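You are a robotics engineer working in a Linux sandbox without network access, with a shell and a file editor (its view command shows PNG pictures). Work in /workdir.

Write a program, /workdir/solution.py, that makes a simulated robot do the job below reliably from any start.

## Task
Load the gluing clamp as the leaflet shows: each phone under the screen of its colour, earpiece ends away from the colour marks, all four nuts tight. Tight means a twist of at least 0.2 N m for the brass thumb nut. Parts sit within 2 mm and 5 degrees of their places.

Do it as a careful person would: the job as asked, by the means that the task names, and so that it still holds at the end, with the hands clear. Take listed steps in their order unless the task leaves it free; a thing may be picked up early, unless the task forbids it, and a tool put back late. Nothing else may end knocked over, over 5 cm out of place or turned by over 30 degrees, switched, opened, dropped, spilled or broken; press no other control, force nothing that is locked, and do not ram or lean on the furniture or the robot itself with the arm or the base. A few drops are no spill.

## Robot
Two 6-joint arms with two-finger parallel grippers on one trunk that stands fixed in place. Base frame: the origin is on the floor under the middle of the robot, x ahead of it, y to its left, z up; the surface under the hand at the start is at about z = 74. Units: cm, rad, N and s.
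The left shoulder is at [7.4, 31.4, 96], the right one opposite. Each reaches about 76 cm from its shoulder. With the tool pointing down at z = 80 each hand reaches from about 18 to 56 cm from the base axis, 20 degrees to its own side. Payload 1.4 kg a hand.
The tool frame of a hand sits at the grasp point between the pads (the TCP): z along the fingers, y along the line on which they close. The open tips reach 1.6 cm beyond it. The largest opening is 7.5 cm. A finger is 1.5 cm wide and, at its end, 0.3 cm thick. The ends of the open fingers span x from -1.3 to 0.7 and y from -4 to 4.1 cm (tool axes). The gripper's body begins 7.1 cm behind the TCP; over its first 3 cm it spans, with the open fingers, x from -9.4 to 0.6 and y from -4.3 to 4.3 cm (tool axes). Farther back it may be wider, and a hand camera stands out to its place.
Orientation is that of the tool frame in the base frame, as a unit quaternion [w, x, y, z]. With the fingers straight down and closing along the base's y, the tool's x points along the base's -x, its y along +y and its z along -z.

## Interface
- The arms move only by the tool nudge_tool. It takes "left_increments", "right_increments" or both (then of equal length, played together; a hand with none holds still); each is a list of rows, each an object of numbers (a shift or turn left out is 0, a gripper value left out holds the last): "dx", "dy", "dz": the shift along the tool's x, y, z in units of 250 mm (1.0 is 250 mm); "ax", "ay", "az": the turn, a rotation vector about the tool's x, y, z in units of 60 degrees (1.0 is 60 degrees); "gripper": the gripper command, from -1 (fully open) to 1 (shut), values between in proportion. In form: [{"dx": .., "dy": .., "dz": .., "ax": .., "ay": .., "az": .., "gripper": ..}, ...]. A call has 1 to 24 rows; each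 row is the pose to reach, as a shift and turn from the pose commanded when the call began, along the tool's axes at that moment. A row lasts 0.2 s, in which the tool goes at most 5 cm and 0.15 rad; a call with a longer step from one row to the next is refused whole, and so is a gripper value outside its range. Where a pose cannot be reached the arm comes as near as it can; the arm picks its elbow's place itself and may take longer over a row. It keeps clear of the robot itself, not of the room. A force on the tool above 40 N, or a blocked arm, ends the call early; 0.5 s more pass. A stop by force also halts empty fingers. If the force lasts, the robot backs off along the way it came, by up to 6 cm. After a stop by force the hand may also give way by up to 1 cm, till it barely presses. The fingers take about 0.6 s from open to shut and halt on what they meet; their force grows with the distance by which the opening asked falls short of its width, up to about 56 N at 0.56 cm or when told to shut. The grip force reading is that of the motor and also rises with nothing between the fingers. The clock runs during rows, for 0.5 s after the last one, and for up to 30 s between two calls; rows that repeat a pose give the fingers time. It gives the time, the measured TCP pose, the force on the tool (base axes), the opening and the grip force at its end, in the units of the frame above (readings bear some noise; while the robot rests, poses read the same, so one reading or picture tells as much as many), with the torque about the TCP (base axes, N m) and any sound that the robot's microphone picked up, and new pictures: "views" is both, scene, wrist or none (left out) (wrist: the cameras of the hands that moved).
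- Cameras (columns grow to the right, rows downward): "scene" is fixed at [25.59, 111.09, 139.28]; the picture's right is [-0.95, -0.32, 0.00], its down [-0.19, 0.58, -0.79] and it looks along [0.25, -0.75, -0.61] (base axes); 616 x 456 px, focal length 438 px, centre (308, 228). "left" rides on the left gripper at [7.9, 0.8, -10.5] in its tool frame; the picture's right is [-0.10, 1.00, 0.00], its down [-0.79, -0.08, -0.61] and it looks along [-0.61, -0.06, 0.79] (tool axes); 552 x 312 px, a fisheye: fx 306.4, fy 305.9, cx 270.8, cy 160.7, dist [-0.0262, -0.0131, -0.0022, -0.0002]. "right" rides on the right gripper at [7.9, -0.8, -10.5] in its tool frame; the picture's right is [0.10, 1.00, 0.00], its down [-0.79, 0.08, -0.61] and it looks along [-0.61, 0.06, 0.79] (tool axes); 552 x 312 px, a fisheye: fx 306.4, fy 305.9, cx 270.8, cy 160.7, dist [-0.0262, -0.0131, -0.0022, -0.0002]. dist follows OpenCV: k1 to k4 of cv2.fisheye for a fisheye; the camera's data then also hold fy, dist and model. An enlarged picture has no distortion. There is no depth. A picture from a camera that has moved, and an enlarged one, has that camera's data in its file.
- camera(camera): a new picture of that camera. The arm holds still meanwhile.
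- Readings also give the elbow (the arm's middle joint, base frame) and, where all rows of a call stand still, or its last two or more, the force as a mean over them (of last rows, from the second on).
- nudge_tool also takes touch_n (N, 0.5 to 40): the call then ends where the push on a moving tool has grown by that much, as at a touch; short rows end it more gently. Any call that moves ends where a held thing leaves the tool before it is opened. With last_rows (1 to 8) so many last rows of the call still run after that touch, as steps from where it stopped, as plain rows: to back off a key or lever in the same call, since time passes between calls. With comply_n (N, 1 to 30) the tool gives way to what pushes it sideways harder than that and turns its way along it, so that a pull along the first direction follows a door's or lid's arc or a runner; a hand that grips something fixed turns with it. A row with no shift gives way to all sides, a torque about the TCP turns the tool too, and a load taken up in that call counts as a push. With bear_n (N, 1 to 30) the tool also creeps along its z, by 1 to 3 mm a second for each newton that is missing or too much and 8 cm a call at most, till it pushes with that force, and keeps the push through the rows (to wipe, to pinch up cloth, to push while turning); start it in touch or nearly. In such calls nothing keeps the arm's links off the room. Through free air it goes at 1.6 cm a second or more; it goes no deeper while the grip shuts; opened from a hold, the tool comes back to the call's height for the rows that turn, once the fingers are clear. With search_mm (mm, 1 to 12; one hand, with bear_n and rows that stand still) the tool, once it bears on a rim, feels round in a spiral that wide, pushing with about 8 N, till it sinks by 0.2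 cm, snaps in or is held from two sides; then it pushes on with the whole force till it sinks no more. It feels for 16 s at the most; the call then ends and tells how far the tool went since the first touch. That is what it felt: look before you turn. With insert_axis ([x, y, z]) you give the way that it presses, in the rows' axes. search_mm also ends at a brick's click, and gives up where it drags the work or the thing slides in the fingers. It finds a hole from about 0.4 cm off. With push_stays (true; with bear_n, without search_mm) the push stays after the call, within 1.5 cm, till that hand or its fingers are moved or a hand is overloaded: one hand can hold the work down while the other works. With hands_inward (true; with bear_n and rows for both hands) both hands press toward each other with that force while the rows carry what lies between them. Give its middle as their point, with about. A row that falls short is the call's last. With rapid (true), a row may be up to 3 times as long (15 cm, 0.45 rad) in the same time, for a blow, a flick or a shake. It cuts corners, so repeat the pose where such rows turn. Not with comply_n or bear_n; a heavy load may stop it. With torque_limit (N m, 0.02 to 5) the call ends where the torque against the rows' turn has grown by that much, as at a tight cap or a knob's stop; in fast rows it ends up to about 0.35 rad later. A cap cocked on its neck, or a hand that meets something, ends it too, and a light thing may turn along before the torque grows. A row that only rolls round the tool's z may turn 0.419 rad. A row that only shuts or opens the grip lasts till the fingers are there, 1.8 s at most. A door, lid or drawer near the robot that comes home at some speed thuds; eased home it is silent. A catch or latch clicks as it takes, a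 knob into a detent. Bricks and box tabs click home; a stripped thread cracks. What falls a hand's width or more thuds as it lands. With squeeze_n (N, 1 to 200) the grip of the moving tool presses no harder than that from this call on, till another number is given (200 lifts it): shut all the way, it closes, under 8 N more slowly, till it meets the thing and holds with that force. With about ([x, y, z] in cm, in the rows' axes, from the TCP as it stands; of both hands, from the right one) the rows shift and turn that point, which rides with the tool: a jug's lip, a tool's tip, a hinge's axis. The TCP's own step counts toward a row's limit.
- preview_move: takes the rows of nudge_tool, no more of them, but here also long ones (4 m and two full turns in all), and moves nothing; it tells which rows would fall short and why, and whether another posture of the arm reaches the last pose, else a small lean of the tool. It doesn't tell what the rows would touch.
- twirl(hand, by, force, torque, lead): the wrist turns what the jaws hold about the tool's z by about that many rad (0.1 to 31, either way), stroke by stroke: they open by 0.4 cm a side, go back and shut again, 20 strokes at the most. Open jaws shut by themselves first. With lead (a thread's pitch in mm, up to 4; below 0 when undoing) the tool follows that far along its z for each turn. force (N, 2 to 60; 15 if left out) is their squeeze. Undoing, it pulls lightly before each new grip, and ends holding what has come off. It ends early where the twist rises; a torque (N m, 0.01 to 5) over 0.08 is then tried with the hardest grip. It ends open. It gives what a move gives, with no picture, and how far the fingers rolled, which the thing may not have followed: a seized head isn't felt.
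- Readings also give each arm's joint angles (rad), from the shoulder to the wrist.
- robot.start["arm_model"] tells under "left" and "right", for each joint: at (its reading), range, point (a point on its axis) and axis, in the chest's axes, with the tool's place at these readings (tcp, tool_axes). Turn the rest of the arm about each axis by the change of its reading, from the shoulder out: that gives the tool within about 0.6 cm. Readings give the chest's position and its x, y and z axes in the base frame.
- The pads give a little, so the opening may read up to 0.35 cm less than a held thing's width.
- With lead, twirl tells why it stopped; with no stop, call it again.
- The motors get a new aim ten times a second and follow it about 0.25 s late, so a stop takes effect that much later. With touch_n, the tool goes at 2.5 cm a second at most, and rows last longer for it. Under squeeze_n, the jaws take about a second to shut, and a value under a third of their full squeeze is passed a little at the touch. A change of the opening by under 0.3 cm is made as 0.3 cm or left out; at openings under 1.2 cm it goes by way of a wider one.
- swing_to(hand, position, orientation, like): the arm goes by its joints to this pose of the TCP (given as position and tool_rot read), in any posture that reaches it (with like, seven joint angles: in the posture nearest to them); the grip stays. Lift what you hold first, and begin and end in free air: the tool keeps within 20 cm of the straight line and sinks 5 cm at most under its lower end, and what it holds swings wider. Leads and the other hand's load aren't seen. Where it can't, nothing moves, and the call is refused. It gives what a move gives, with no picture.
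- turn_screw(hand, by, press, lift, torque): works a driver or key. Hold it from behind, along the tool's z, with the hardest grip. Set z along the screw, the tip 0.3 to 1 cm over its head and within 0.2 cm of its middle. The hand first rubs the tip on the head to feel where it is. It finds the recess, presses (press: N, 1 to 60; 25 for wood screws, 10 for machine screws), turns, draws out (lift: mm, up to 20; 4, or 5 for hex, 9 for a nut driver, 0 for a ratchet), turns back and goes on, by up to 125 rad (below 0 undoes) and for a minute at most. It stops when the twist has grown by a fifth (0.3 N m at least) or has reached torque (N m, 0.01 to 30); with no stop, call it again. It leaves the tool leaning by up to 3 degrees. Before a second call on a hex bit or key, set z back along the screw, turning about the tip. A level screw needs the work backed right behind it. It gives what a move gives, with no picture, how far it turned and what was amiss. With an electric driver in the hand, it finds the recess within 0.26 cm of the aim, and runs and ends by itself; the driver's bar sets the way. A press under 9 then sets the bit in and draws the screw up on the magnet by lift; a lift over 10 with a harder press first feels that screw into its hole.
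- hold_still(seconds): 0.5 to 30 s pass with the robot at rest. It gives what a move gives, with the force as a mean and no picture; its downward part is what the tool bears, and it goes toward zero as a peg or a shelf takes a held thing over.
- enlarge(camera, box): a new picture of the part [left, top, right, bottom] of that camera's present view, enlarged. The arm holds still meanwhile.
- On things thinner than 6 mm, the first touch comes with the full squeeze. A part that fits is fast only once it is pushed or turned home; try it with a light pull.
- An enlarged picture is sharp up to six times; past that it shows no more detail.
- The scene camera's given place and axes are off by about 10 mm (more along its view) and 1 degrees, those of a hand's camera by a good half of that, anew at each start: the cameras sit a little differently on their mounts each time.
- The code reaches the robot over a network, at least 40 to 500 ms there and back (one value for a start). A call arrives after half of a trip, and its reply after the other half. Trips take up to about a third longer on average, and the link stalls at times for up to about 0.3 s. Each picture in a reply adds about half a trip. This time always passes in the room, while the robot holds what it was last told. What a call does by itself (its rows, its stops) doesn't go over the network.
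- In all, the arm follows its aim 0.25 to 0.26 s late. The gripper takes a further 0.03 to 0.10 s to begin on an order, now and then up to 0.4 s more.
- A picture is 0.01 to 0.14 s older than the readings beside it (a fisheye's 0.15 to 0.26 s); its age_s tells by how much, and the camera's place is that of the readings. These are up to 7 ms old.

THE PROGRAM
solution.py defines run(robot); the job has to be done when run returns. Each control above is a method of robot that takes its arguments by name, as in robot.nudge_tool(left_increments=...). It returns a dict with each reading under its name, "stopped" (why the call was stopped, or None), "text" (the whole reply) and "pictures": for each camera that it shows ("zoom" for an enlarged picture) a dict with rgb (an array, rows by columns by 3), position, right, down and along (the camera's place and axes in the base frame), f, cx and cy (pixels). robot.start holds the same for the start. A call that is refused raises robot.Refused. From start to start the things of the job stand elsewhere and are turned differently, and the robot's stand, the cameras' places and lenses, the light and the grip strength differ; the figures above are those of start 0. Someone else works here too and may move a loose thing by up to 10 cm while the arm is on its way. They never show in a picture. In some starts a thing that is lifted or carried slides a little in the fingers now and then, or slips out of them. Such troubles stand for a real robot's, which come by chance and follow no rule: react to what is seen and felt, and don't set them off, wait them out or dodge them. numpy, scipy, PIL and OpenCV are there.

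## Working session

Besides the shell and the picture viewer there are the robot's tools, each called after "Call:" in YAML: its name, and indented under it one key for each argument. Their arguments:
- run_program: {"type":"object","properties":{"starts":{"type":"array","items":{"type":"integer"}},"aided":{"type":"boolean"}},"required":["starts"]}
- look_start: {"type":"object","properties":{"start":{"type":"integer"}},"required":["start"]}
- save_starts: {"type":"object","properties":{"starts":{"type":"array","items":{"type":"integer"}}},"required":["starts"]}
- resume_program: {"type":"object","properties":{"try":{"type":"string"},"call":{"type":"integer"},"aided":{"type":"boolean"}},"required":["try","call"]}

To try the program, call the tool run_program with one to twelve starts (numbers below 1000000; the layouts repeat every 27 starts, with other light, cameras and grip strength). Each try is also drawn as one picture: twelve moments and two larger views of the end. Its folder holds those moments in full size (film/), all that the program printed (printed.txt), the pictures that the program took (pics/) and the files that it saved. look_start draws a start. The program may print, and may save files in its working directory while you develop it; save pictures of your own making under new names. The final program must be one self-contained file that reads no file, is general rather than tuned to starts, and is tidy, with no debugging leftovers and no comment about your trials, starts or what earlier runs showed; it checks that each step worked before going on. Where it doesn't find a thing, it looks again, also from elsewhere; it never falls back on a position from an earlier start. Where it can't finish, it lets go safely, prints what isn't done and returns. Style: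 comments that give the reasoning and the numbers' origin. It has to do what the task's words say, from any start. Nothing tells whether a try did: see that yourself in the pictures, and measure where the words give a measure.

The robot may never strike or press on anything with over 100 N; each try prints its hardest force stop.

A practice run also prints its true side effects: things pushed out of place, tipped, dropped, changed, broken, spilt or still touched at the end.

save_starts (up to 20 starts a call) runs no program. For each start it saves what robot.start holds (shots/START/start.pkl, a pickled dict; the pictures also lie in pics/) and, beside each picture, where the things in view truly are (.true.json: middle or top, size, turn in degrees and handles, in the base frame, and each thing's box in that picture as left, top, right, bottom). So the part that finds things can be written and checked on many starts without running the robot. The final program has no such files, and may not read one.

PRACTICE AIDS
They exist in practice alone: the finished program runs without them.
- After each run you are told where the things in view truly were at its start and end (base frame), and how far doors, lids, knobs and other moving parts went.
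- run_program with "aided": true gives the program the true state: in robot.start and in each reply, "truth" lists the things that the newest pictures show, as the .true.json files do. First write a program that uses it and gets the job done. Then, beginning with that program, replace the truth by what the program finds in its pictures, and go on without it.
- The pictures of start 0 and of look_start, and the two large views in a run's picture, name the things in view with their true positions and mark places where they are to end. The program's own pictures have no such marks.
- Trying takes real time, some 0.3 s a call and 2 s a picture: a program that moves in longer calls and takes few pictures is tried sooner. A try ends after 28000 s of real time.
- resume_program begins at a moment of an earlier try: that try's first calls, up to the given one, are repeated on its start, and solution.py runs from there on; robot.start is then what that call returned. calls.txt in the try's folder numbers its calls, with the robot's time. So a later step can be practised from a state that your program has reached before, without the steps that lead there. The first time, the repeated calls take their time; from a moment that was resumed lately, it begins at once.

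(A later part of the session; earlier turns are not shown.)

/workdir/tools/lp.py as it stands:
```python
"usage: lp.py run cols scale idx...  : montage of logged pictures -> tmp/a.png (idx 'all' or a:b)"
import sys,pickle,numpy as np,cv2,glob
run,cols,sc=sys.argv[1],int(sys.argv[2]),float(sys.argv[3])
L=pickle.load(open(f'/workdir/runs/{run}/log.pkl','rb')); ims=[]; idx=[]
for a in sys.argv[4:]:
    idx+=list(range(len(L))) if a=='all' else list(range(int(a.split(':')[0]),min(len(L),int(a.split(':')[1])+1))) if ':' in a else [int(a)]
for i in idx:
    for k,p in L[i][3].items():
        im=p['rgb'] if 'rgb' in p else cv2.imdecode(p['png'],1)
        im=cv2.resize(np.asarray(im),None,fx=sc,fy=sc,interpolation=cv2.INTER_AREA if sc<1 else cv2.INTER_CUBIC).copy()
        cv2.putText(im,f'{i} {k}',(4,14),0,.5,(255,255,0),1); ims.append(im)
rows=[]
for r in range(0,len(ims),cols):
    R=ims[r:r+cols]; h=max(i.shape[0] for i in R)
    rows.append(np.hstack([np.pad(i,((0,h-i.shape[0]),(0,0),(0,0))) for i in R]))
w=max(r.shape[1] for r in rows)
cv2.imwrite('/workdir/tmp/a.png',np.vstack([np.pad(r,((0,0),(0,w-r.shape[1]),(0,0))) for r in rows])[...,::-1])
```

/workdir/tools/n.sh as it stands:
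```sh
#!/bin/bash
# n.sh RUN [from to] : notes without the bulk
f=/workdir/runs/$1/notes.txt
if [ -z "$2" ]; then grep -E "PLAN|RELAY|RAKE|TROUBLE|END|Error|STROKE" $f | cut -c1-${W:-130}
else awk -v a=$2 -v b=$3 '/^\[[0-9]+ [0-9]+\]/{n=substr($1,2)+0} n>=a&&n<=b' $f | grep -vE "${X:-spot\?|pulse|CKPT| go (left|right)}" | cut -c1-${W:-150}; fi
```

```bash
cd /workdir; grep -n "PLAN bar" runs/022_start6/notes.txt; W=210 X='spot\?|pulse|CKPT| go (left|right)|  bed|  held' tools/n.sh 022_start6 770 920
```

```text
1394:[762 1291] PLAN bar [44.46 14.08 74.98] to [-3.60  0.00  3.52] hold [-2.65  0.00  0.87] 16.00 roll 0.18
1513:[843 1400] PLAN bar [39.88 14.24 75.08] to [-3.60  0.00  3.52] hold [-2.65  0.00  0.87] 16.00 roll 0.40
1649:[930 1522] PLAN bar [39.92 14.21 75.40] to [-3.60  0.00  3.52] hold [-2.65  0.00  0.87] 16.00 roll 0.43
1748:[993 1612] PLAN bar [39.88 14.14 75.39] to [-3.60  0.00  3.52] hold [-2.65  0.00  0.87] 16.00 roll 0.40
1829:[1035 1676] PLAN bar [44.52 13.91 75.35] to [3.60 0.00 3.52] hold [-2.43  0.00  0.82] 23.00 roll 5.61
1880:[1052 1698] PLAN bar [44.32 13.99 75.08] to [3.60 0.00 3.52] hold [-3.43  0.00  0.82] 23.00 roll 5.73
1931:[1068 1721] PLAN bar [44.28 13.68 75.03] to [3.60 0.00 3.52] hold [3.26 0.00 0.75] 29.00 roll 4.73
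[772 1310] lower 1.86 4.44 [-0.90  0.43 -2.11  0.02  0.05 -0.00] [-3.3, 1.1, 1.1]
[773 1310]   spot bar 0.97 1.00 0.56 249 [-0.05  0.05 -0.02 -0.00  0.00  0.00]
[773 1310] before grip 164.00 [-0.03 -0.03  0.02 -0.00  0.01 -0.00]
[775 1312] gripped 2.15 51.10 [ 0.03 -0.06  0.10 -0.00  0.00 -0.00]
[777 1313] carry at 84.07
[779 1317] miss [-0.30  0.09  2.07  0.22  0.56 -0.34]
[780 1320] hop [ 0.06 -0.04  1.11 -0.71 -0.25  0.17] [-0.25 -0.04 -0.46] [-0.03 -0.22 -0.86  0.25 -0.03 -0.05] [0.43 1.49 0.66 0.44 0.68 0.79]
[781 1324] hop [-0.08  0.35  0.05  0.31 -0.03 -0.17] [-0.18  0.14 -0.33] [ 0.01 -0.39 -0.88  0.09 -0.01  0.04] [0.42 1.45 0.66 0.48 0.67 0.77]
[786 1328] miss [ 0.29 -0.02  0.70  0.36 -0.48  0.15]
[790 1332] miss [ 0.12 -0.09  0.69  0.14 -0.18  0.11]
[799 1342] miss [ 0.14 -0.01  0.66  0.50 -0.25  0.15]
[800 1344] lower 1.56 3.88 [-0.21  0.14 -1.77  0.01  0.02 -0.00] [-3.8, 2.8, -1.1]
[801 1344] miss [-0.06  0.09 -0.95  1.29  0.57 -0.03]
[802 1346] lower 0.90 3.10 [-0.03 -0.04 -0.60  0.00  0.01 -0.00] [-4.0, 2.1, 2.2]
[803 1346] miss [-0.05  0.05 -1.58  0.68  0.73 -0.02]
[804 1348] drag 0.00 [ 0.22 -1.09  2.33 -0.51 -0.07  0.30] [-0.02 -0.03  0.12 -0.23 -0.85 -0.07] [6.6, -1.8, 1.7]
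[805 1349] drag 0.02 [ 0.41 -1.41  3.13  0.19 -0.22  0.60] [-0.08 -0.03  0.10 -0.35 -1.34 -0.09] [7.3, -2.0, 1.8]
[806 1350] drag 0.08 [ 0.57 -1.08  2.70  1.79 -0.42  0.90] [-0.20 -0.00  0.12 -0.43 -1.70 -0.12] [6.4, -0.9, -1.1]
[807 1351] drag 0.20 [ 0.75 -0.83  2.46  3.33 -0.62  1.24] [-0.26 -0.01  0.13 -0.45 -1.76 -0.14] [8.5, -1.4, 0.2]
[808 1352] drag 0.26 [ 0.91 -0.49  2.02  5.12 -0.89  1.49] [-0.30 -0.01  0.13 -0.44 -1.90 -0.05] [4.7, 0.1, -1.8]
[809 1353] drag 0.30 [ 1.05 -0.28  1.77  6.77 -1.19  1.77] [-0.34 -0.03  0.10 -0.39 -1.85 -0.12] [7.2, -0.3, -2.9]
[810 1354] drag 0.34 [ 1.16 -0.17  1.73  8.26 -1.53  2.05] [-0.38 -0.04  0.10 -0.31 -1.82 -0.14] [9.0, 0.8, -2.9]
[811 1356] drag 0.37 [ 1.29 -0.12  1.79  9.64 -1.85  2.35] [-0.42 -0.03  0.09 -0.30 -1.73 -0.15] [12.4, -1.1, -1.8]
[812 1357] drag 0.42 [ 1.42 -0.18  2.06 10.86 -2.17  2.67] [-0.44 -0.03  0.10 -0.29 -1.69 -0.16] [9.5, -1.1, -3.5]
[813 1358] drag 0.44 [ 1.56 -0.28  2.43 11.97 -2.46  2.99] [-0.47 -0.03  0.11 -0.29 -1.62 -0.16] [11.1, 0.3, -3.0]
[814 1359] drag 0.47 [ 1.68 -0.37  2.80 13.08 -2.76  3.26] [-0.51 -0.04  0.11 -0.29 -1.62 -0.12] [13.4, -0.2, -2.8]
[815 1360] drag 0.51 [ 1.78 -0.41  3.07 14.33 -3.09  3.53] [-0.54 -0.06  0.11 -0.30 -1.71 -0.14] [11.2, 0.8, -3.9]
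[816 1362] drag 0.54 [ 1.85 -0.23  2.89 15.94 -3.51  3.77] [-0.58 -0.05  0.10 -0.26 -1.88 -0.14] [12.2, 0.1, -4.1]
[817 1363] drag 0.58 [ 1.92 -0.16  2.93 17.39 -3.92  4.03] [-0.61 -0.06  0.10 -0.24 -1.83 -0.16] [14.9, -0.5, -3.9]
[818 1364] drag 0.61 [ 1.99 -0.17  3.09 18.72 -4.30  4.30] [-0.65 -0.07  0.09 -0.24 -1.74 -0.17] [15.0, 0.4, -3.4]
[819 1365] drag 0.65 [ 2.06 -0.30  3.45 19.88 -4.68  4.59] [-0.69 -0.06  0.08 -0.21 -1.67 -0.18] [17.0, 0.5, -4.2]
[820 1366] drag 0.69 [ 2.14 -0.44  3.86 20.98 -5.07  4.88] [-0.73 -0.06  0.09 -0.20 -1.64 -0.19] [16.0, -0.7, -5.3]
[821 1367] drag 0.72 [ 2.22 -0.35  3.91 22.41 -5.48  5.12] [-0.75 -0.04  0.12 -0.24 -1.82 -0.12] [21.5, -1.8, -3.8]
[822 1369] drag 0.75 [ 2.30 -0.26  3.93 23.84 -5.90  5.37] [-0.79 -0.04  0.11 -0.24 -1.81 -0.13] [18.2, 0.1, -6.6]
[823 1370] drag 0.79 [ 2.40 -0.23  4.05 25.13 -6.29  5.64] [-0.84 -0.02  0.10 -0.22 -1.71 -0.13] [21.5, -0.9, -5.1]
[824 1371] drag 0.84 [ 2.00  0.20  3.64 23.60 -6.31  6.35] [-2.49  0.02  0.19  0.65  1.32 -1.20] [18.5, -1.7, -3.7]
[825 1372] drag 2.49 [ 2.19  0.08  4.15 24.04 -6.30  7.61] [-2.58  0.04  0.15 -0.40 -1.20 -1.13] [21.5, -0.8, -2.3]
[826 1373] drag 2.58 [ 2.36  0.12  4.39 24.70 -6.26  8.83] [-2.61  0.03  0.15 -0.46 -1.28 -1.11] [20.4, 0.3, -5.2]
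[827 1374] drag 2.61 [ 2.48  0.35  4.15 25.62 -6.26  9.75] [-2.74  0.04  0.10 -0.41 -1.20 -0.85] [22.8, -0.3, -3.6]
[828 1376] TROUBLE the left arm stopped: stopped in row 3 (left hand): the arm was blocked; the commanded pose is now the measured one
[830 1378] carry at 89.44
[833 1386] hop [ 0.16  0.09  0.05 -0.05 -0.10  0.24] [-0.13 -0.11 -0.08] [-0.07 -0.46 -0.61 -0.07  0.04 -0.08] [0.44 1.43 0.69 0.49 0.66 0.80]
[835 1388] lower 1.10 3.30 [-0.38  0.21 -0.93  0.01  0.02  0.00] [-3.1, 0.7, 1.3]
[838 1390]   spot bar 0.98 1.00 0.56 249 [-0.00 -0.01 -0.03 -0.00  0.00  0.00]
[838 1390] set down [-0.04 -0.08  0.08  0.03 -0.05  0.20]
[843 1400] INSPECT platen 0.81 0.76 0.90 78 [ 0.02 -0.03 -0.00 -0.00  0.02 -0.17]
[843 1400] INSPECT platen 0.88 0.56 0.78 91 [-0.02 -0.06 -0.00  0.01 -0.01 -0.24]
[843 1400] INSPECT platen 0.73 0.51 1.00 91 [-0.01  0.00 -0.00 -0.00 -0.00  0.08]
[843 1400] direct cost 0.05
[843 1400] PLAN bar [39.88 14.24 75.08] to [-3.60  0.00  3.52] hold [-2.65  0.00  0.87] 16.00 roll 0.40
[845 1405]   spot bar 0.99 1.00 0.57 153 [-0.03 -0.72  0.24  0.00  0.02 -0.01]
[846 1409] hop [ 0.00 -0.20 -0.24  0.17  0.15  0.06] [ 0.15 -0.04  0.22] [-0.07 -0.24 -0.49  0.09 -0.04 -0.10] [0.44 1.52 0.82 0.61 0.68 0.81]
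[847 1409]   spot bar 0.98 1.00 0.53 202 [ 0.08  0.43  0.03 -0.01  0.00  0.01]
[848 1412] hop [-0.21 -0.18 -0.14  0.23  0.13 -0.30] [0.16 0.13 0.16] [ 0.03 -0.15 -0.42 -0.02 -0.10  0.05] [0.41 1.54 0.84 0.64 0.70 0.78]
[850 1415] lower 1.88 4.61 [-0.89  0.45 -1.95  0.03  0.05  0.00] [-0.6, 0.0, 1.3]
[851 1415]   spot bar 0.96 1.00 0.56 243 [ 0.02  0.18  0.01 -0.01 -0.00  0.00]
[851 1415] before grip 164.00 [ 0.02 -0.26  0.19 -0.00  0.00 -0.00]
[853 1417] gripped 2.11 50.90 [ 0.04 -0.30  0.25 -0.00  0.00 -0.01]
[855 1419] carry at 83.96
[857 1423] miss [-0.35  0.20  1.92  0.44  0.66  0.21]
[858 1426] hop [-0.01  0.64 -0.39  0.32 -0.20  0.18] [-0.12 -0.02 -0.36] [ 0.03 -0.64 -0.41 -0.19  0.00 -0.04] [0.41 1.49 0.93 0.67 0.67 0.80]
[863 1431] miss [ 0.21 -0.45  0.64  1.39 -0.86  0.03]
[864 1435] hop [ 0.08 -0.33  0.95 -0.50  0.00 -0.06] [-0.20  0.01 -0.15] [-0.01 -0.48 -0.81  0.06 -0.00 -0.01] [0.42 1.53 0.83 0.61 0.67 0.79]
[867 1437] miss [ 0.26 -0.16  1.00  0.11 -1.80 -0.26]
[869 1439] miss [ 0.27 -0.12  1.00  0.22 -1.91 -0.24]
[870 1441] lower 1.90 4.39 [-0.29  0.16 -1.22  0.01  0.02  0.00] [-5.0, 2.4, 3.5]
[871 1446] wiggle 0.60 [ 0.08 -0.04  0.00 -0.00  0.29  0.02]
[872 1446] miss [ 0.08  0.03 -0.02  1.27 -0.24 -0.15]
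[873 1448] lower 1.04 3.35 [-0.01 -0.00 -0.02  0.00  0.00 -0.00] [-5.2, 1.0, 3.3]
[874 1453] wiggle 0.90 [ 0.11 -0.07  0.01 -0.11  0.06  0.06]
[875 1453] miss [ 0.20  0.02 -0.00  1.32 -0.07 -0.01]
[877 1455] miss [0.18 0.40 0.55 1.38 0.11 0.00]
[878 1458] hop [-0.09  0.34 -0.02 -0.12 -0.18  0.03] [-0.00  0.03 -0.27] [ 0.04 -0.65 -0.80  0.12  0.09 -0.02] [0.41 1.49 0.83 0.60 0.65 0.80]
[886 1466] miss [ 0.30 -0.08  0.89 -0.34 -1.12 -0.00]
[892 1472] miss [ 0.25 -0.13  0.90 -0.65 -0.93 -0.03]
[894 1474] miss [ 0.29 -0.02  0.92 -0.32 -1.06  0.02]
[895 1476] lower 1.82 4.25 [-0.35  0.16 -1.89  0.01  0.03 -0.00] [-4.7, 0.8, -0.4]
[896 1476] miss [-0.07 -0.31 -0.84  0.19  0.66 -0.14]
[897 1478] lower 0.86 3.08 [-0.02 -0.03 -0.61  0.00  0.01 -0.00] [-3.9, 1.7, 0.9]
[898 1478] miss [-0.06 -0.28 -1.43  0.37  0.99 -0.12]
[899 1480] drag 0.00 [ 0.13 -0.73  1.11  0.60  0.03  0.22] [-0.07 -0.13 -0.11 -0.44 -1.05 -0.10] [6.3, -2.1, -0.1]
[900 1481] drag 0.06 [ 0.26 -1.17  1.63  1.71  0.01  0.45] [-0.13 -0.10 -0.12 -0.49 -1.31 -0.08] [5.9, -1.7, -1.0]
[901 1482] drag 0.12 [ 0.39 -1.19  1.42  3.38 -0.07  0.70] [-0.24 -0.07 -0.10 -0.53 -1.57 -0.12] [7.9, -1.9, -1.8]
[902 1483] drag 0.24 [ 0.53 -1.49  1.71  4.67 -0.14  1.02] [-0.30 -0.07 -0.11 -0.47 -1.44 -0.18] [5.4, -1.3, -4.0]
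[903 1484] drag 0.30 [ 0.64 -1.73  1.93  6.13 -0.31  1.31] [-0.31 -0.07 -0.09 -0.44 -1.63 -0.15] [7.3, -0.9, -3.4]
[904 1485] drag 0.31 [ 0.74 -1.97  2.19  7.50 -0.48  1.57] [-0.35 -0.08 -0.07 -0.42 -1.56 -0.15] [9.1, -2.4, -5.3]
[905 1486] drag 0.35 [ 0.83 -2.07  2.22  9.07 -0.66  1.83] [-0.39 -0.09 -0.05 -0.46 -1.68 -0.15] [11.8, -2.5, -4.3]
[906 1488] drag 0.39 [ 0.90 -2.08  2.10 10.79 -0.92  2.08] [-0.43 -0.07 -0.05 -0.41 -1.81 -0.15] [11.7, -2.2, -5.6]
[907 1489] drag 0.42 [ 0.98 -1.60  2.01 12.20 -1.19  2.27] [-0.45 -0.06  0.41 -0.49 -2.01 -0.08] [11.2, -2.6, -5.3]
[908 1490] drag 0.45 [ 1.07 -1.20  2.03 13.46 -1.44  2.48] [-0.50 -0.06  0.39 -0.47 -1.89 -0.10] [10.7, -1.2, -6.1]
[909 1491] drag 0.49 [ 1.13 -0.90  2.19 14.63 -1.70  2.70] [-0.54 -0.07  0.37 -0.43 -1.84 -0.12] [13.4, -2.1, -4.8]
[910 1492] drag 0.53 [ 1.22 -0.68  2.49 15.71 -1.96  2.93] [-0.56 -0.06  0.36 -0.42 -1.81 -0.13] [12.5, -2.6, -5.0]
[911 1494] drag 0.55 [ 1.29 -0.52  2.88 16.67 -2.25  3.10] [-0.60 -0.05  0.34 -0.35 -1.71 -0.06] [13.1, -1.7, -6.8]
[912 1495] drag 0.59 [ 1.36 -0.34  3.23 17.69 -2.55  3.34] [-0.63 -0.06  0.34 -0.36 -1.77 -0.14] [17.4, -3.2, -2.1]
[913 1496] drag 0.62 [ 1.44 -0.25  3.70 18.54 -2.82  3.60] [-0.68 -0.04  0.32 -0.33 -1.63 -0.15] [14.6, -1.5, -4.0]
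[914 1497] drag 0.68 [ 1.52 -0.23  4.30 19.30 -3.08  3.87] [-0.72 -0.04  0.32 -0.32 -1.61 -0.17] [17.7, -3.5, -1.4]
[915 1498] drag 0.71 [ 1.60  0.13  4.18 20.83 -3.39  4.16] [-0.72 -0.05  0.29 -0.45 -2.03 -0.19] [17.1, -3.3, -3.5]
[916 1500] TROUBLE the left arm stopped: stopped in row 3 (left hand): the arm was blocked; the commanded pose is now the measured one
[918 1502] carry at 83.91
```

```bash
cd /workdir; for s in 0 1 7; do echo == $s; a=$(grep "PLAN bar" runs/022_start$s/notes.txt | head -1 | sed 's/\[\([0-9]*\) .*/\1/'); b=$(grep "PLAN nut" runs/022_start$s/notes.txt | head -1 | sed 's/\[\([0-9]*\) .*/\1/');  W=110 X='spot|pulse|CKPT| go (left|right)|  bed|  held|hop|INSPECT|direct|carry' tools/n.sh 022_start$s $a $((b-1)); done
```

```text
== 0
[553 939] PLAN bar [38.23 30.56 75.12] to [-3.60  0.00  3.52] hold [2.65 0.00 0.87] 16.00 roll 0.27
[562 958] lower 1.78 4.89 [-1.07 -0.06 -1.82 -0.00  0.06  0.00] [-1.5, -0.2, 1.6]
[563 958] before grip 164.00 [ 0.16  0.32  0.15 -0.00 -0.00  0.00]
[565 960] gripped 2.11 48.20 [ 0.10  0.29  0.21 -0.00 -0.00  0.00]
[569 966] miss [-0.14  0.75  2.04 -0.76  0.92  0.24]
[573 973] miss [ 0.12 -0.51  0.63  0.91 -1.53 -0.28]
[575 977] miss [ 0.34 -0.17  0.97  0.50 -1.41  0.02]
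[578 981] miss [ 0.33  0.02  0.93  1.35 -1.23  0.09]
[579 983] lower 1.83 4.58 [-0.40 -0.07 -1.21 -0.00  0.03 -0.00] [-3.8, -0.3, 3.1]
[580 988] wiggle 0.60 [ 0.06  0.04 -0.00 -0.04  0.38  0.05]
[581 988] miss [-0.02  0.03 -0.03  0.07  0.77  0.16]
[582 991] lower 0.90 3.22 [-0.02 -0.03 -0.01 -0.00  0.00 -0.00] [-4.3, 0.8, 4.4]
[583 996] wiggle 0.90 [ 0.10  0.04  0.01  0.18  0.26 -0.01]
[584 996] miss [ 0.06  0.31 -0.03 -0.21  1.14  0.20]
[586 999] miss [-0.07 -0.20  0.54 -0.08  1.72  0.22]
[591 1007] miss [ 0.28  0.19  1.07 -0.06 -1.46 -0.20]
[596 1013] miss [ 0.36 -0.24  1.13 -0.44 -1.74 -0.04]
[599 1016] miss [ 0.35  0.37  1.09  0.25 -1.58 -0.09]
[600 1019] lower 1.99 4.81 [-0.41 -0.07 -1.36 -0.00  0.03  0.00] [-4.4, -0.5, 3.1]
[601 1024] wiggle 0.60 [ 0.03  0.04  0.00  0.08  0.20 -0.08]
[602 1024] miss [-0.02  0.42 -0.03 -0.05  0.45  0.01]
[603 1027] lower 0.90 3.22 [ 0.01  0.01 -0.04 -0.00  0.00  0.00] [-3.9, -0.6, 5.0]
[604 1032] wiggle 0.90 [ 0.15  0.01  0.02  0.05  0.10 -0.01]
[605 1032] miss [ 0.15  0.38 -0.03  0.01  0.63 -0.09]
[607 1035] miss [ 0.23  0.71  0.69  0.03  0.95 -0.08]
[613 1044] miss [ 0.25  0.23  1.13  0.32 -1.24 -0.28]
[616 1048] miss [ 0.40 -0.08  1.16  0.17 -1.55  0.25]
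[619 1052] miss [ 0.36  0.21  1.17  0.21 -1.39 -0.19]
[620 1054] lower 2.07 4.91 [-0.51 -0.00 -2.36 -0.00  0.05  0.00] [-2.6, 0.8, -0.7]
[621 1054] miss [-0.05 -0.29 -1.08  0.02  1.28  0.05]
[622 1057] lower 0.62 2.79 [ 0.07 -0.00 -0.58  0.00  0.00 -0.00] [-2.0, 1.3, 1.4]
[623 1057] miss [-0.05 -0.33 -1.64  0.15  1.36  0.07]
[624 1057] miss [-0.04 -0.34 -1.63  0.15  1.38  0.08]
[625 1061] lower 0.80 3.06 [ 0.00  0.01 -0.07 -0.00  0.00  0.00] [-3.8, 0.3, 4.0]
[626 1066] wiggle 0.60 [ 0.03 -0.01 -0.01  0.04  0.04 -0.02]
[627 1066] miss [-0.05 -0.30 -1.66  0.03  1.45 -0.07]
[628 1069] lower 0.77 3.02 [-0.02  0.02 -0.00  0.00  0.00 -0.00] [-3.8, 0.8, 4.0]
[629 1074] wiggle 0.90 [ 0.08  0.07 -0.00  0.32 -0.05 -0.03]
[630 1074] miss [ 0.04 -0.34 -1.64  0.16  2.23 -0.08]
[632 1077] miss [ 0.07 -0.37  0.65  0.04  2.29 -0.03]
[638 1086] miss [ 0.29 -0.06  1.17  0.78 -1.23 -0.19]
[641 1090] miss [ 0.38  0.32  1.17  0.91 -1.41  0.04]
[645 1094] miss [ 0.42 -0.15  1.22  0.13 -1.51  0.04]
[646 1096] lower 2.12 4.96 [-0.50 -0.04 -2.14 -0.00  0.04 -0.00] [-1.6, -0.9, -0.3]
[647 1096] miss [-0.05 -0.22 -0.83  0.11  1.01  0.09]
[648 1100] lower 0.87 3.15 [-0.05 -0.03 -0.81 -0.00  0.01 -0.00] [-2.9, -0.6, 0.7]
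[649 1100] miss [-0.05 -0.23 -1.63  0.25  1.31  0.07]
[650 1100] miss [-0.05 -0.23 -1.63  0.22  1.38  0.08]
[651 1104] lower 0.80 3.04 [ 0.04  0.00 -0.06 -0.00  0.00  0.00] [-3.9, -0.1, 3.1]
[652 1109] wiggle 0.60 [ 0.05  0.01  0.00  0.04  0.15 -0.08]
[653 1109] miss [-0.05 -0.16 -1.65  0.09  1.50 -0.03]
[654 1112] lower 0.78 3.01 [ 0.01  0.01 -0.01 -0.00  0.00  0.00] [-3.5, -0.2, 5.0]
[655 1117] wiggle 0.90 [ 0.00 -0.05 -0.70  0.02  0.43  0.02]
[656 1117] miss [-0.02 -0.24 -2.42  0.05  2.00  0.08]
[659 1120] CHECK bar [-0.04 -0.15  0.11  0.07  0.08  0.09]
[660 1123] PLAN bar [33.57 30.58 75.30] to [3.60 0.00 3.52] hold [2.65 0.00 0.87] 16.00 roll 0.64
[668 1136] lower 1.99 5.72 [-1.43 -0.12 -2.09 -0.01  0.07 -0.00] [-1.9, 1.1, 0.2]
[669 1136] before grip 164.00 [ 0.00  0.41  0.09  0.00 -0.00  0.00]
[671 1138] gripped 2.11 47.40 [ 0.05  0.40  0.13  0.00 -0.01  0.00]
[675 1145] miss [-0.46  0.32  1.92 -0.32  0.59  0.32]
[681 1156] miss [ 0.19  0.11  0.94 -0.01 -1.56 -0.33]
[683 1158] miss [ 0.39 -0.28  1.07  0.61 -1.74  0.27]
[688 1166] miss [ 0.38 -0.07  1.05  1.14 -0.94  0.25]
[689 1168] lower 1.95 4.50 [-0.36 -0.07 -1.41  0.00  0.03 -0.00] [-4.5, 0.3, 1.3]
[690 1173] wiggle 0.60 [-0.01 -0.04 -0.90 -0.17  0.81  0.11]
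[691 1173] miss [-0.02 -0.28 -1.09  0.43  1.25  0.23]
[692 1175] lower 0.61 2.84 [-0.07 -0.08 -0.72  0.00  0.01 -0.00] [-5.8, -0.2, -0.5]
[693 1175] miss [-0.06 -0.26 -1.73  0.67  1.51  0.02]
[694 1175] miss [-0.08 -0.25 -1.69  0.41  1.43 -0.02]
[695 1178] lower 0.74 3.00 [ 0.02 -0.06 -0.29  0.00  0.00  0.00] [-5.8, 0.2, 2.7]
[696 1183] wiggle 0.60 [ 0.08  0.02 -0.42 -0.42  0.16  0.14]
[697 1183] miss [-0.04 -0.31 -2.41  0.17  1.52  0.02]
[700 1185] CHECK bar [-0.06 -0.27  0.13 -0.05  0.08 -0.04]
== 1
[546 999] PLAN bar [35.54 13.73 75.27] to [-3.60  0.00  3.52] hold [-2.65  0.00  0.87] 16.00 roll 0.27
[552 1012] lower 1.95 4.86 [-1.04  0.67 -2.12  0.04  0.05 -0.00] [-1.5, 0.0, 1.1]
[553 1012] before grip 164.00 [-0.15  0.06 -0.11  0.02  0.00 -0.00]
[555 1015] gripped 2.14 50.70 [-0.06 -0.06 -0.06  0.01  0.00 -0.00]
[559 1021] miss [-0.23  0.14  2.11  0.09  0.33  0.03]
[568 1034] miss [ 0.31 -0.01  0.78  0.10 -1.11  0.09]
[570 1036] miss [ 0.29 -0.10  0.78 -0.12 -1.02  0.05]
[574 1041] miss [ 0.19 -0.12  0.80 -0.25 -0.74  0.02]
[575 1043] lower 1.70 4.23 [-0.26  0.12 -1.83  0.02  0.03 -0.00] [-1.9, 1.2, -0.2]
[576 1043] miss [-0.08  0.09 -0.94  0.56  0.64  0.01]
[577 1046] lower 0.76 2.91 [ 0.03  0.02 -0.69  0.00  0.01  0.00] [-3.3, 1.9, 0.8]
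[578 1046] miss [-0.07  0.10 -1.62  0.32  0.94  0.02]
[579 1046] miss [-0.07  0.12 -1.62  0.29  0.87  0.02]
[580 1049] lower 0.81 2.98 [ 0.04  0.04 -0.02  0.00  0.00  0.00] [-3.7, 3.1, 5.0]
[581 1054] wiggle 0.60 [-0.02 -0.07  0.00  0.05  0.27 -0.01]
[582 1054] miss [-0.05  0.07 -1.61  0.31  1.42  0.01]
[583 1056] lower 0.82 2.99 [ 0.02 -0.01  0.01  0.00  0.00 -0.00] [-3.5, 2.1, 4.6]
[584 1061] wiggle 0.90 [ 0.02  0.11 -0.79  0.22  0.40  0.21]
[585 1061] miss [-0.03  0.24 -2.41  0.21  2.27  0.02]
[588 1064] CHECK bar [-0.06  0.25  0.13  0.19  0.00  0.03]
[589 1066] PLAN bar [30.92 13.95 75.30] to [3.60 0.00 3.52] hold [-2.65  0.00  0.87] 16.00 roll 0.36
[596 1079] lower 1.97 5.17 [-0.97  0.82 -1.99  0.04  0.05  0.00] [-1.6, 0.9, 0.0]
[597 1079] before grip 164.00 [ 0.10  0.02  0.25  0.01 -0.01 -0.00]
[599 1081] gripped 2.12 50.80 [ 0.05  0.02  0.26  0.01 -0.00 -0.00]
[603 1088] miss [-0.29 -0.16  1.95  0.45  0.61 -0.26]
[609 1100] miss [ 0.28 -0.02  0.89 -0.23 -1.25  0.17]
[614 1106] miss [ 0.20 -0.10  0.90 -0.66 -0.99 -0.14]
[616 1108] miss [ 0.21 -0.10  0.91 -0.68 -1.02 -0.13]
[617 1110] lower 1.81 4.24 [-0.28  0.07 -1.77  0.01  0.03 -0.00] [-1.2, 0.6, -0.3]
[618 1110] miss [-0.05  0.04 -0.82 -0.45  0.49 -0.17]
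[619 1112] lower 0.88 3.12 [-0.00  0.02 -0.59  0.00  0.01  0.00] [-1.9, 1.0, 1.1]
[620 1112] miss [-0.07  0.11 -1.37 -0.42  0.78 -0.08]
[621 1115] lower 0.33 2.65 [ 0.03  0.00 -0.26  0.00  0.00  0.00] [-4.6, 1.0, 0.8]
[622 1115] miss [-0.06  0.14 -1.59  0.41  0.72 -0.07]
[623 1115] miss [-0.06  0.15 -1.58  0.44  0.67 -0.09]
[624 1118] lower 0.85 3.09 [-0.02 -0.05 -0.02  0.00  0.00 -0.00] [-5.9, 2.4, 3.3]
[625 1123] wiggle 0.60 [-0.02  0.06 -0.01  0.00  0.18  0.06]
[626 1123] miss [-0.05  0.15 -1.58  0.41  0.89 -0.06]
[627 1125] lower 0.85 3.08 [ 0.01 -0.08 -0.01  0.00  0.00 -0.00] [-5.4, 1.6, 3.2]
[628 1130] wiggle 0.90 [ 0.01  0.02 -0.81  0.28  0.27  0.07]
[629 1130] miss [-0.03  0.21 -2.37  0.38  1.19 -0.09]
[632 1133] CHECK bar [-0.04  0.30  0.20  0.18  0.19 -0.05]
== 7
[622 1133] PLAN bar [40.03 19.18 75.18] to [-3.60  0.00  3.52] hold [-2.65  0.00  0.87] 16.00 roll 0.35
[630 1149] lower 1.96 4.82 [-1.06  0.38 -2.07  0.02  0.06 -0.00] [-0.8, 0.1, 1.7]
[631 1149] before grip 164.00 [ 0.04  0.13  0.14  0.02 -0.01 -0.00]
[633 1152] gripped 2.15 45.50 [ 0.01  0.13  0.15  0.02 -0.01 -0.00]
[637 1158] miss [-0.44  0.22  1.79 -0.00  0.97 -0.35]
[644 1168] miss [ 0.24  0.17  0.68  0.06 -1.15  0.07]
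[647 1172] miss [ 0.16 -0.13  0.65 -0.92 -0.93 -0.04]
[650 1175] miss [ 0.20 -0.03  0.67 -0.59 -1.00 -0.03]
[651 1177] lower 1.57 4.00 [-0.26  0.05 -0.87  0.01  0.02 -0.00] [-4.8, 1.1, 4.8]
[652 1182] wiggle 0.60 [0.05 0.05 0.03 0.05 0.28 0.11]
[653 1182] miss [-0.04  0.03 -0.04  0.07  0.02 -0.05]
[654 1185] lower 0.90 3.11 [-0.02 -0.07 -0.03  0.00  0.00 -0.00] [-3.3, 1.3, 4.4]
[655 1190] wiggle 0.90 [ 0.03 -0.00 -0.00 -0.10  0.21  0.10]
[656 1190] miss [-0.02  0.00 -0.03  0.07  0.12 -0.09]
[658 1192] miss [-0.14  0.40  0.50  0.25  0.69 -0.14]
[663 1200] miss [ 0.29 -0.29  1.03  0.18 -1.34 -0.23]
[667 1205] miss [ 0.36 -0.16  1.06  0.61 -1.46 -0.18]
[676 1218] miss [ 0.38 -0.04  0.92 -0.48 -1.07  0.25]
[677 1220] lower 1.82 4.26 [-0.33  0.03 -1.06  0.01  0.02 -0.00] [-1.7, 0.9, 3.9]
[678 1226] wiggle 0.60 [ 0.04  0.08  0.01 -0.20  0.10  0.20]
[679 1226] miss [ 0.05 -0.24 -0.03  0.08 -0.04  0.37]
[680 1228] lower 0.90 3.04 [ 0.01 -0.01 -0.01 -0.00  0.00 -0.00] [-3.3, 1.4, 3.9]
[681 1234] wiggle 0.90 [ 0.01 -0.02 -0.00 -0.26  0.05  0.02]
[682 1234] miss [ 0.12 -0.10 -0.03  0.09 -0.05  0.65]
[684 1236] miss [-0.22 -0.33  0.64  0.25  0.54  0.61]
[688 1242] miss [ 0.30 -0.23  1.05 -0.62 -1.47 -0.13]
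[690 1244] miss [ 0.34 -0.11  1.07 -0.30 -1.50 -0.10]
[691 1247] lower 1.97 4.51 [-0.39  0.03 -2.10  0.01  0.04 -0.00] [-2.2, 1.1, -0.8]
[692 1247] miss [-0.08  0.29 -0.94  0.20  0.22 -0.03]
[693 1249] lower 0.76 2.90 [-0.01 -0.03 -0.72  0.00  0.01 -0.00] [-2.7, 1.5, 0.9]
[694 1249] miss [-0.08  0.27 -1.64  0.07  0.58  0.02]
[695 1249] miss [-0.08  0.26 -1.64  0.09  0.61  0.02]
[696 1253] lower 0.79 2.94 [ 0.02 -0.01 -0.03  0.00  0.00 -0.00] [-4.2, 1.6, 4.2]
[697 1258] wiggle 0.60 [ 0.01 -0.02  0.01  0.03  0.28 -0.08]
[698 1258] miss [-0.06  0.26 -1.65  0.05  1.02  0.05]
[699 1261] lower 0.78 2.93 [-0.02 -0.01 -0.01 -0.00  0.00  0.00] [-4.9, 0.9, 3.1]
[700 1266] wiggle 0.90 [ 0.01 -0.02 -0.77  0.24  0.35 -0.10]
[701 1266] miss [-0.06  0.24 -2.45  0.04  1.00  0.04]
[704 1269] CHECK bar [-0.07  0.12  0.08  0.17 -0.23  0.01]
[705 1272] PLAN bar [35.23 19.07 75.28] to [3.60 0.00 3.52] hold [-2.65  0.00  0.87] 16.00 roll 1.63
[712 1284] lower 2.16 5.42 [-1.22  0.52 -2.19  0.03  0.07 -0.00] [-1.2, -0.5, 1.5]
[713 1284] before grip 164.00 [ 0.11 -0.10  0.21  0.00 -0.00 -0.01]
[715 1287] gripped 2.15 46.10 [ 0.04 -0.14  0.22  0.00 -0.00 -0.01]
[719 1293] miss [-0.20 -0.12  1.72  0.09  0.69 -0.23]
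[728 1307] miss [ 0.28 -0.25  0.53 -1.20 -1.22 -0.41]
[735 1320] miss [ 0.22  0.05  0.98 -0.63 -1.29 -0.24]
[744 1331] miss [ 0.26  0.15  0.85 -0.88 -1.47 -0.01]
[745 1334] lower 1.75 4.15 [-0.32  0.09 -1.67  0.01  0.03 -0.00] [-0.8, 0.9, -0.9]
[746 1334] miss [-0.09  0.29 -0.67 -0.28  0.03 -0.14]
[747 1336] lower 0.90 3.17 [ 0.01  0.02 -1.05  0.00  0.01 -0.00] [-5.1, 0.7, -1.6]
[748 1336] miss [-0.05  0.28 -1.70 -0.24  0.72 -0.13]
[749 1336] miss [-0.06  0.28 -1.71 -0.31  0.79 -0.11]
[750 1339] lower 0.72 2.96 [-0.02 -0.06 -0.70  0.00  0.01 -0.00] [-5.5, 1.2, 0.0]
[751 1339] miss [-0.04  0.23 -2.36  0.16  0.83 -0.05]
[754 1342] CHECK bar [-0.07  0.14  0.16  0.24 -0.40  0.04]
```

```bash
cd /workdir; W=130 X='spot\?|pulse|CKPT| go (left|right)|  bed|hop|INSPECT|direct|carry' tools/n.sh 022_start13 715 790
```

```text
[715 1198]   held 0.87 0.91 167 [-0.02  0.01 -0.05  0.02 -0.00 -0.01] [0.02 0.22 0.03]
[715 1198] miss [-0.01  0.14 -2.47 -0.24  2.38 -0.30]
[718 1201]   spot bar 0.95 0.93 0.56 268 [ 0.02 -0.02  0.12  0.00 -0.01 -0.00]
[718 1201] CHECK bar [-0.05 -0.07  0.02  0.23 -0.49 -0.23]
[722 1211]   spot bar 0.95 0.99 0.90 225 [-0.87  0.10  0.09 -0.01 -0.03  0.08]
[724 1215]   spot bar 0.95 0.99 1.00 244 [-0.06 -0.02  0.01  0.01 -0.01  0.01]
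[724 1215] PLAN bar [44.28 33.52 75.24] to [3.60 0.00 3.52] hold [-2.65  0.00  0.87] 16.00 roll 2.74
[727 1223]   spot bar 0.81 0.99 0.56 122 [-0.01 -0.45  0.11  0.01  0.05 -0.01]
[730 1228]   spot bar 1.00 1.00 0.54 209 [ 0.05 -0.27  0.04  0.00  0.00 -0.00]
[732 1231] lower 2.04 4.77 [-0.55 -0.01 -1.15 -0.00  0.03 -0.00] [-3.0, -1.9, 5.7]
[733 1231]   spot bar 0.97 0.99 0.55 240 [-0.09  0.34 -0.03 -0.00  0.00  0.00]
[735 1232]   spot bar 0.98 0.99 0.55 240 [-0.02 -0.12 -0.11  0.00  0.00 -0.00]
[737 1234]   spot bar 0.99 0.99 0.55 241 [-0.01 -0.30 -0.16  0.01  0.01 -0.00]
[739 1235]   spot bar 0.98 0.99 0.55 237 [-0.04 -0.01 -0.11 -0.00 -0.00 -0.00]
[739 1235] before grip 164.00 [ 0.71  0.06  1.33 -0.01 -0.00 -0.00]
[739 1235] TROUBLE the fingers did not get down beside the bar
[743 1244] PLAN bar [44.18 32.71 74.98] to [3.60 0.00 3.52] hold [2.43 0.00 0.82] 23.00 roll 1.68
[746 1252]   spot bar 0.87 0.99 0.55 133 [-0.17  0.42  0.20  0.01 -0.00  0.01]
[755 1269] TROUBLE the bar does not lie between the fingers as planned
[760 1279] PLAN platen [53.54 34.34 77.96] to [0.00 8.40 2.52] hold [-1.40  0.00  1.00] 8.00 roll 0.46
[762 1282]   spot platen 0.83 0.93 0.74 103 [ 0.54  0.45 -0.04  0.00 -0.01 -0.05]
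[763 1282]   spot platen 0.89 0.96 0.74 125 [-0.04  0.02  0.07  0.00  0.00  0.00]
[763 1282]   free 0.89 0.88 [ 0.47 -0.01 -0.07  0.16 -0.15 -2.84]
[763 1282] CHECK platen [ 0.43 -0.00 -0.01  0.01  0.06 -2.81]
[767 1293]   spot platen 0.86 0.95 0.73 140 [-0.05 -0.01 -0.02 -0.00 -0.00 -0.00]
[768 1295] lower 1.51 4.01 [-0.71 -0.11 -1.92 -0.00  0.04 -0.00] [-4.1, -0.4, 0.8]
[769 1295]   spot platen 0.83 0.90 0.67 140 [-0.02 -0.03  0.03  0.00  0.00  0.00]
[769 1295] before grip 172.00 [-0.10 -0.06 -0.31  0.00  0.00  0.00]
[771 1298] gripped 5.48 17.90 [-0.05 -0.05 -0.22  0.00  0.00  0.00]
[773 1300]   held 0.66 0.61 111 [ 0.06 -0.01  0.08  0.01 -0.01  0.00] [0.02 0.01 0.02]
[775 1304]   held 0.33 0.63 49 [ 1.08  0.18  0.57  0.06 -0.27  0.04] [0.05 0.01 0.05]
[775 1304] TROUBLE the platen is not made out in the fingers
[778 1310]   held 0.34 0.64 51 [ 1.04  0.10  0.56  0.03 -0.26  0.03] [0.04 0.01 0.04]
[782 1316]   spot platen 0.86 0.79 0.99 107 [ 0.38 -0.23 -2.06  0.01 -0.02  0.01]
[784 1319]   spot platen 0.86 0.88 0.79 91 [-0.39  0.50  0.09 -0.00  0.03  0.00]
[784 1319] PLAN platen [53.31 34.95 77.96] to [0.00 8.40 2.52] hold [0.10 0.00 1.00] 8.00 roll 0.04
[786 1322]   spot platen 0.78 0.94 0.74 97 [ 0.15 -0.30 -0.08 -0.01 -0.01 -0.01]
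[787 1322]   spot platen 0.79 0.91 0.79 114 [ 0.13  0.03  0.20  0.00 -0.00  0.00]
[787 1322]   free 0.79 0.79 [-0.15  0.17 -0.06 -0.36 -0.21 -2.97]
[787 1322] CHECK platen [-0.17  0.18 -0.00 -0.00  0.04 -2.94]
[789 1327]   spot platen 0.91 0.95 0.69 111 [-0.21  0.22 -0.13  0.00  0.01  0.00]
```

```bash
cd /workdir; W=150 X='spot\?|pulse|CKPT|  bed|  held|direct' tools/n.sh 022_start13 640 716 | grep -v "miss \[" | cut -c1-170 | tail -45;  python3 tools/lp.py 022_start13 4 0.68 718 722 724 730 739 746 760 762
```

```text
[641 1085] hop [ 0.01  0.49 -0.38  0.29  0.13 -0.14] [-0.04  0.03 -0.22] [ 0.04 -0.45 -0.88  0.53 -0.11  0.22] [0.36 1.39 0.98 0.94 0.74 0.73]
[652 1098] lower 1.82 4.19 [-0.38 -0.04 -1.19 -0.00  0.03  0.00] [-4.0, 0.2, 1.9]
[653 1103] wiggle 0.60 [ 0.00 -0.01  0.00  0.09  0.06 -0.06]
[655 1105] lower 0.90 3.02 [ 0.03 -0.01 -0.01 -0.00 -0.00 -0.00] [-3.8, 0.3, 4.1]
[656 1110] wiggle 0.90 [-0.04  0.05 -0.00  0.07  0.37  0.14]
[660 1117] hop [ 0.17 -0.04  0.54  0.03  0.08  0.31] [-0.26 -0.09 -0.19] [-0.04 -0.43 -1.15  0.52 -0.15  0.07] [0.38 1.40 0.91 0.94 0.75 0.77]
[669 1128] lower 1.87 4.27 [-0.34 -0.03 -1.26  0.00  0.03 -0.00] [-3.9, 0.3, 1.7]
[670 1133] wiggle 0.60 [ 0.10  0.04 -0.01 -0.05  0.09  0.05]
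[672 1136] lower 0.90 3.03 [-0.03 -0.01 -0.03  0.00  0.00  0.00] [-6.3, 0.7, 3.1]
[673 1141] wiggle 0.90 [ 0.17  0.05 -0.01 -0.06 -0.14  0.12]
[677 1148] hop [-0.11 -0.07  0.19 -0.04 -0.09 -0.12] [-0.07  0.07 -0.03] [ 0.02 -0.40 -1.24  0.53 -0.10  0.12] [0.37 1.41 0.89 0.94 0.74 0.75]
[684 1157] lower 2.09 4.55 [-0.47  0.05 -2.16  0.00  0.04  0.00] [-4.0, -0.6, -0.2]
[687 1160] lower 0.84 2.96 [-0.03 -0.00 -0.75  0.00  0.01  0.00] [-5.1, -0.5, -0.1]
[690 1164] drag 0.00 [-0.00 -1.04  2.09 -0.17 -0.01  0.10] [ 0.07 -0.06  0.05 -0.05 -0.92 -0.11] [5.9, -0.6, -0.3]
[691 1165] drag -0.07 [ 0.06 -0.97  2.10  1.23  0.00  0.08] [-0.04 -0.00  0.05 -0.12 -1.63  0.09] [7.1, 0.1, -0.2]
[692 1166] drag 0.04 [ 0.04 -0.79  1.88  3.01 -0.03  0.21] [-0.11 -0.06  0.02 -0.08 -1.85 -0.15] [7.2, -0.7, -0.6]
[693 1167] drag 0.11 [ 0.02 -0.75  1.93  4.59 -0.06  0.24] [-0.14 -0.07  0.03 -0.07 -1.82 -0.06] [8.6, -0.1, -0.6]
[694 1168] drag 0.14 [-0.02 -0.73  2.05  6.09 -0.09  0.26] [-0.16 -0.09  0.05 -0.08 -1.79 -0.07] [8.7, -0.3, -2.5]
[695 1170] drag 0.16 [-0.01 -0.78  2.27  7.47 -0.13  0.31] [-0.20 -0.04  0.04 -0.07 -1.69 -0.04] [6.9, 0.4, -3.4]
[696 1171] drag 0.20 [-0.03 -0.86  2.58  8.79 -0.16  0.34] [-0.22 -0.07  0.04 -0.07 -1.68 -0.05] [11.0, -1.0, -2.3]
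[697 1172] drag 0.22 [ 0.01 -0.93  2.87 10.06 -0.18  0.33] [-0.27 -0.01  0.05 -0.07 -1.63  0.06] [12.3, -0.6, -3.2]
[698 1173] drag 0.27 [ 0.01 -0.90  3.00 11.54 -0.23  0.32] [-0.29 -0.05  0.06 -0.06 -1.81  0.00] [12.1, 0.1, -2.6]
[699 1174] drag 0.29 [-0.03 -0.92  3.19 12.97 -0.26  0.17] [-0.30 -0.09  0.04 -0.07 -1.81  0.11] [12.9, 0.7, -3.2]
[700 1176] drag 0.30 [ 0.04 -0.96  3.43 14.31 -0.29 -0.00] [-0.32  0.01  0.05 -0.07 -1.75  0.26] [15.4, 0.8, -3.3]
[701 1177] drag 0.32 [ 0.05 -0.96  3.62 15.66 -0.31 -0.23] [-0.36 -0.05  0.06 -0.07 -1.76  0.24] [14.7, -0.5, -4.4]
[702 1178] drag 0.36 [-0.03 -1.01  3.87 16.94 -0.34 -0.43] [-0.40 -0.12  0.05 -0.07 -1.71  0.12] [16.2, 0.0, -4.5]
[703 1180] drag 0.41 [ 0.05 -0.97  3.94 18.42 -0.37 -0.62] [-0.44  0.02  0.04 -0.07 -1.81  0.28] [17.5, -0.9, -3.9]
[704 1181] drag 0.44 [ 0.07 -0.94  4.05 19.84 -0.40 -0.83] [-0.48 -0.04  0.05 -0.07 -1.79  0.24] [17.1, -1.1, -5.8]
[705 1182] drag 0.48 [ 0.03 -0.79  3.96 21.46 -0.43 -1.07] [-0.52 -0.09  0.06 -0.08 -1.92  0.20] [18.6, -1.0, -4.6]
[706 1183] drag 0.52 [-0.00 -0.70  3.95 22.94 -0.46 -1.32] [-0.59 -0.08  0.04 -0.07 -1.81  0.23] [16.8, 0.1, -7.2]
[707 1184] drag 0.59 [-0.01 -0.66  4.23 23.62 -0.47 -2.24] [-0.81 -0.05  0.14 -0.04 -1.43  0.96] [17.0, -0.3, -5.1]
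[708 1186] drag 0.81 [-0.00 -0.29  4.01 20.98 -0.39 -5.51] [-2.58  0.04  0.28  0.27  1.53  3.41] [16.3, -0.8, -3.6]
[711 1190] lower 0.90 3.02 [ 0.02  0.00 -0.75  0.00  0.01  0.01] [-5.2, -0.1, 0.4]
[713 1194] lower 0.65 2.69 [ 0.05 -0.03 -0.17  0.00  0.00  0.00] [-4.6, 0.0, 1.9]
[714 1198] wiggle 0.90 [ 0.02  0.07 -0.24  0.28  0.21  0.40]
```

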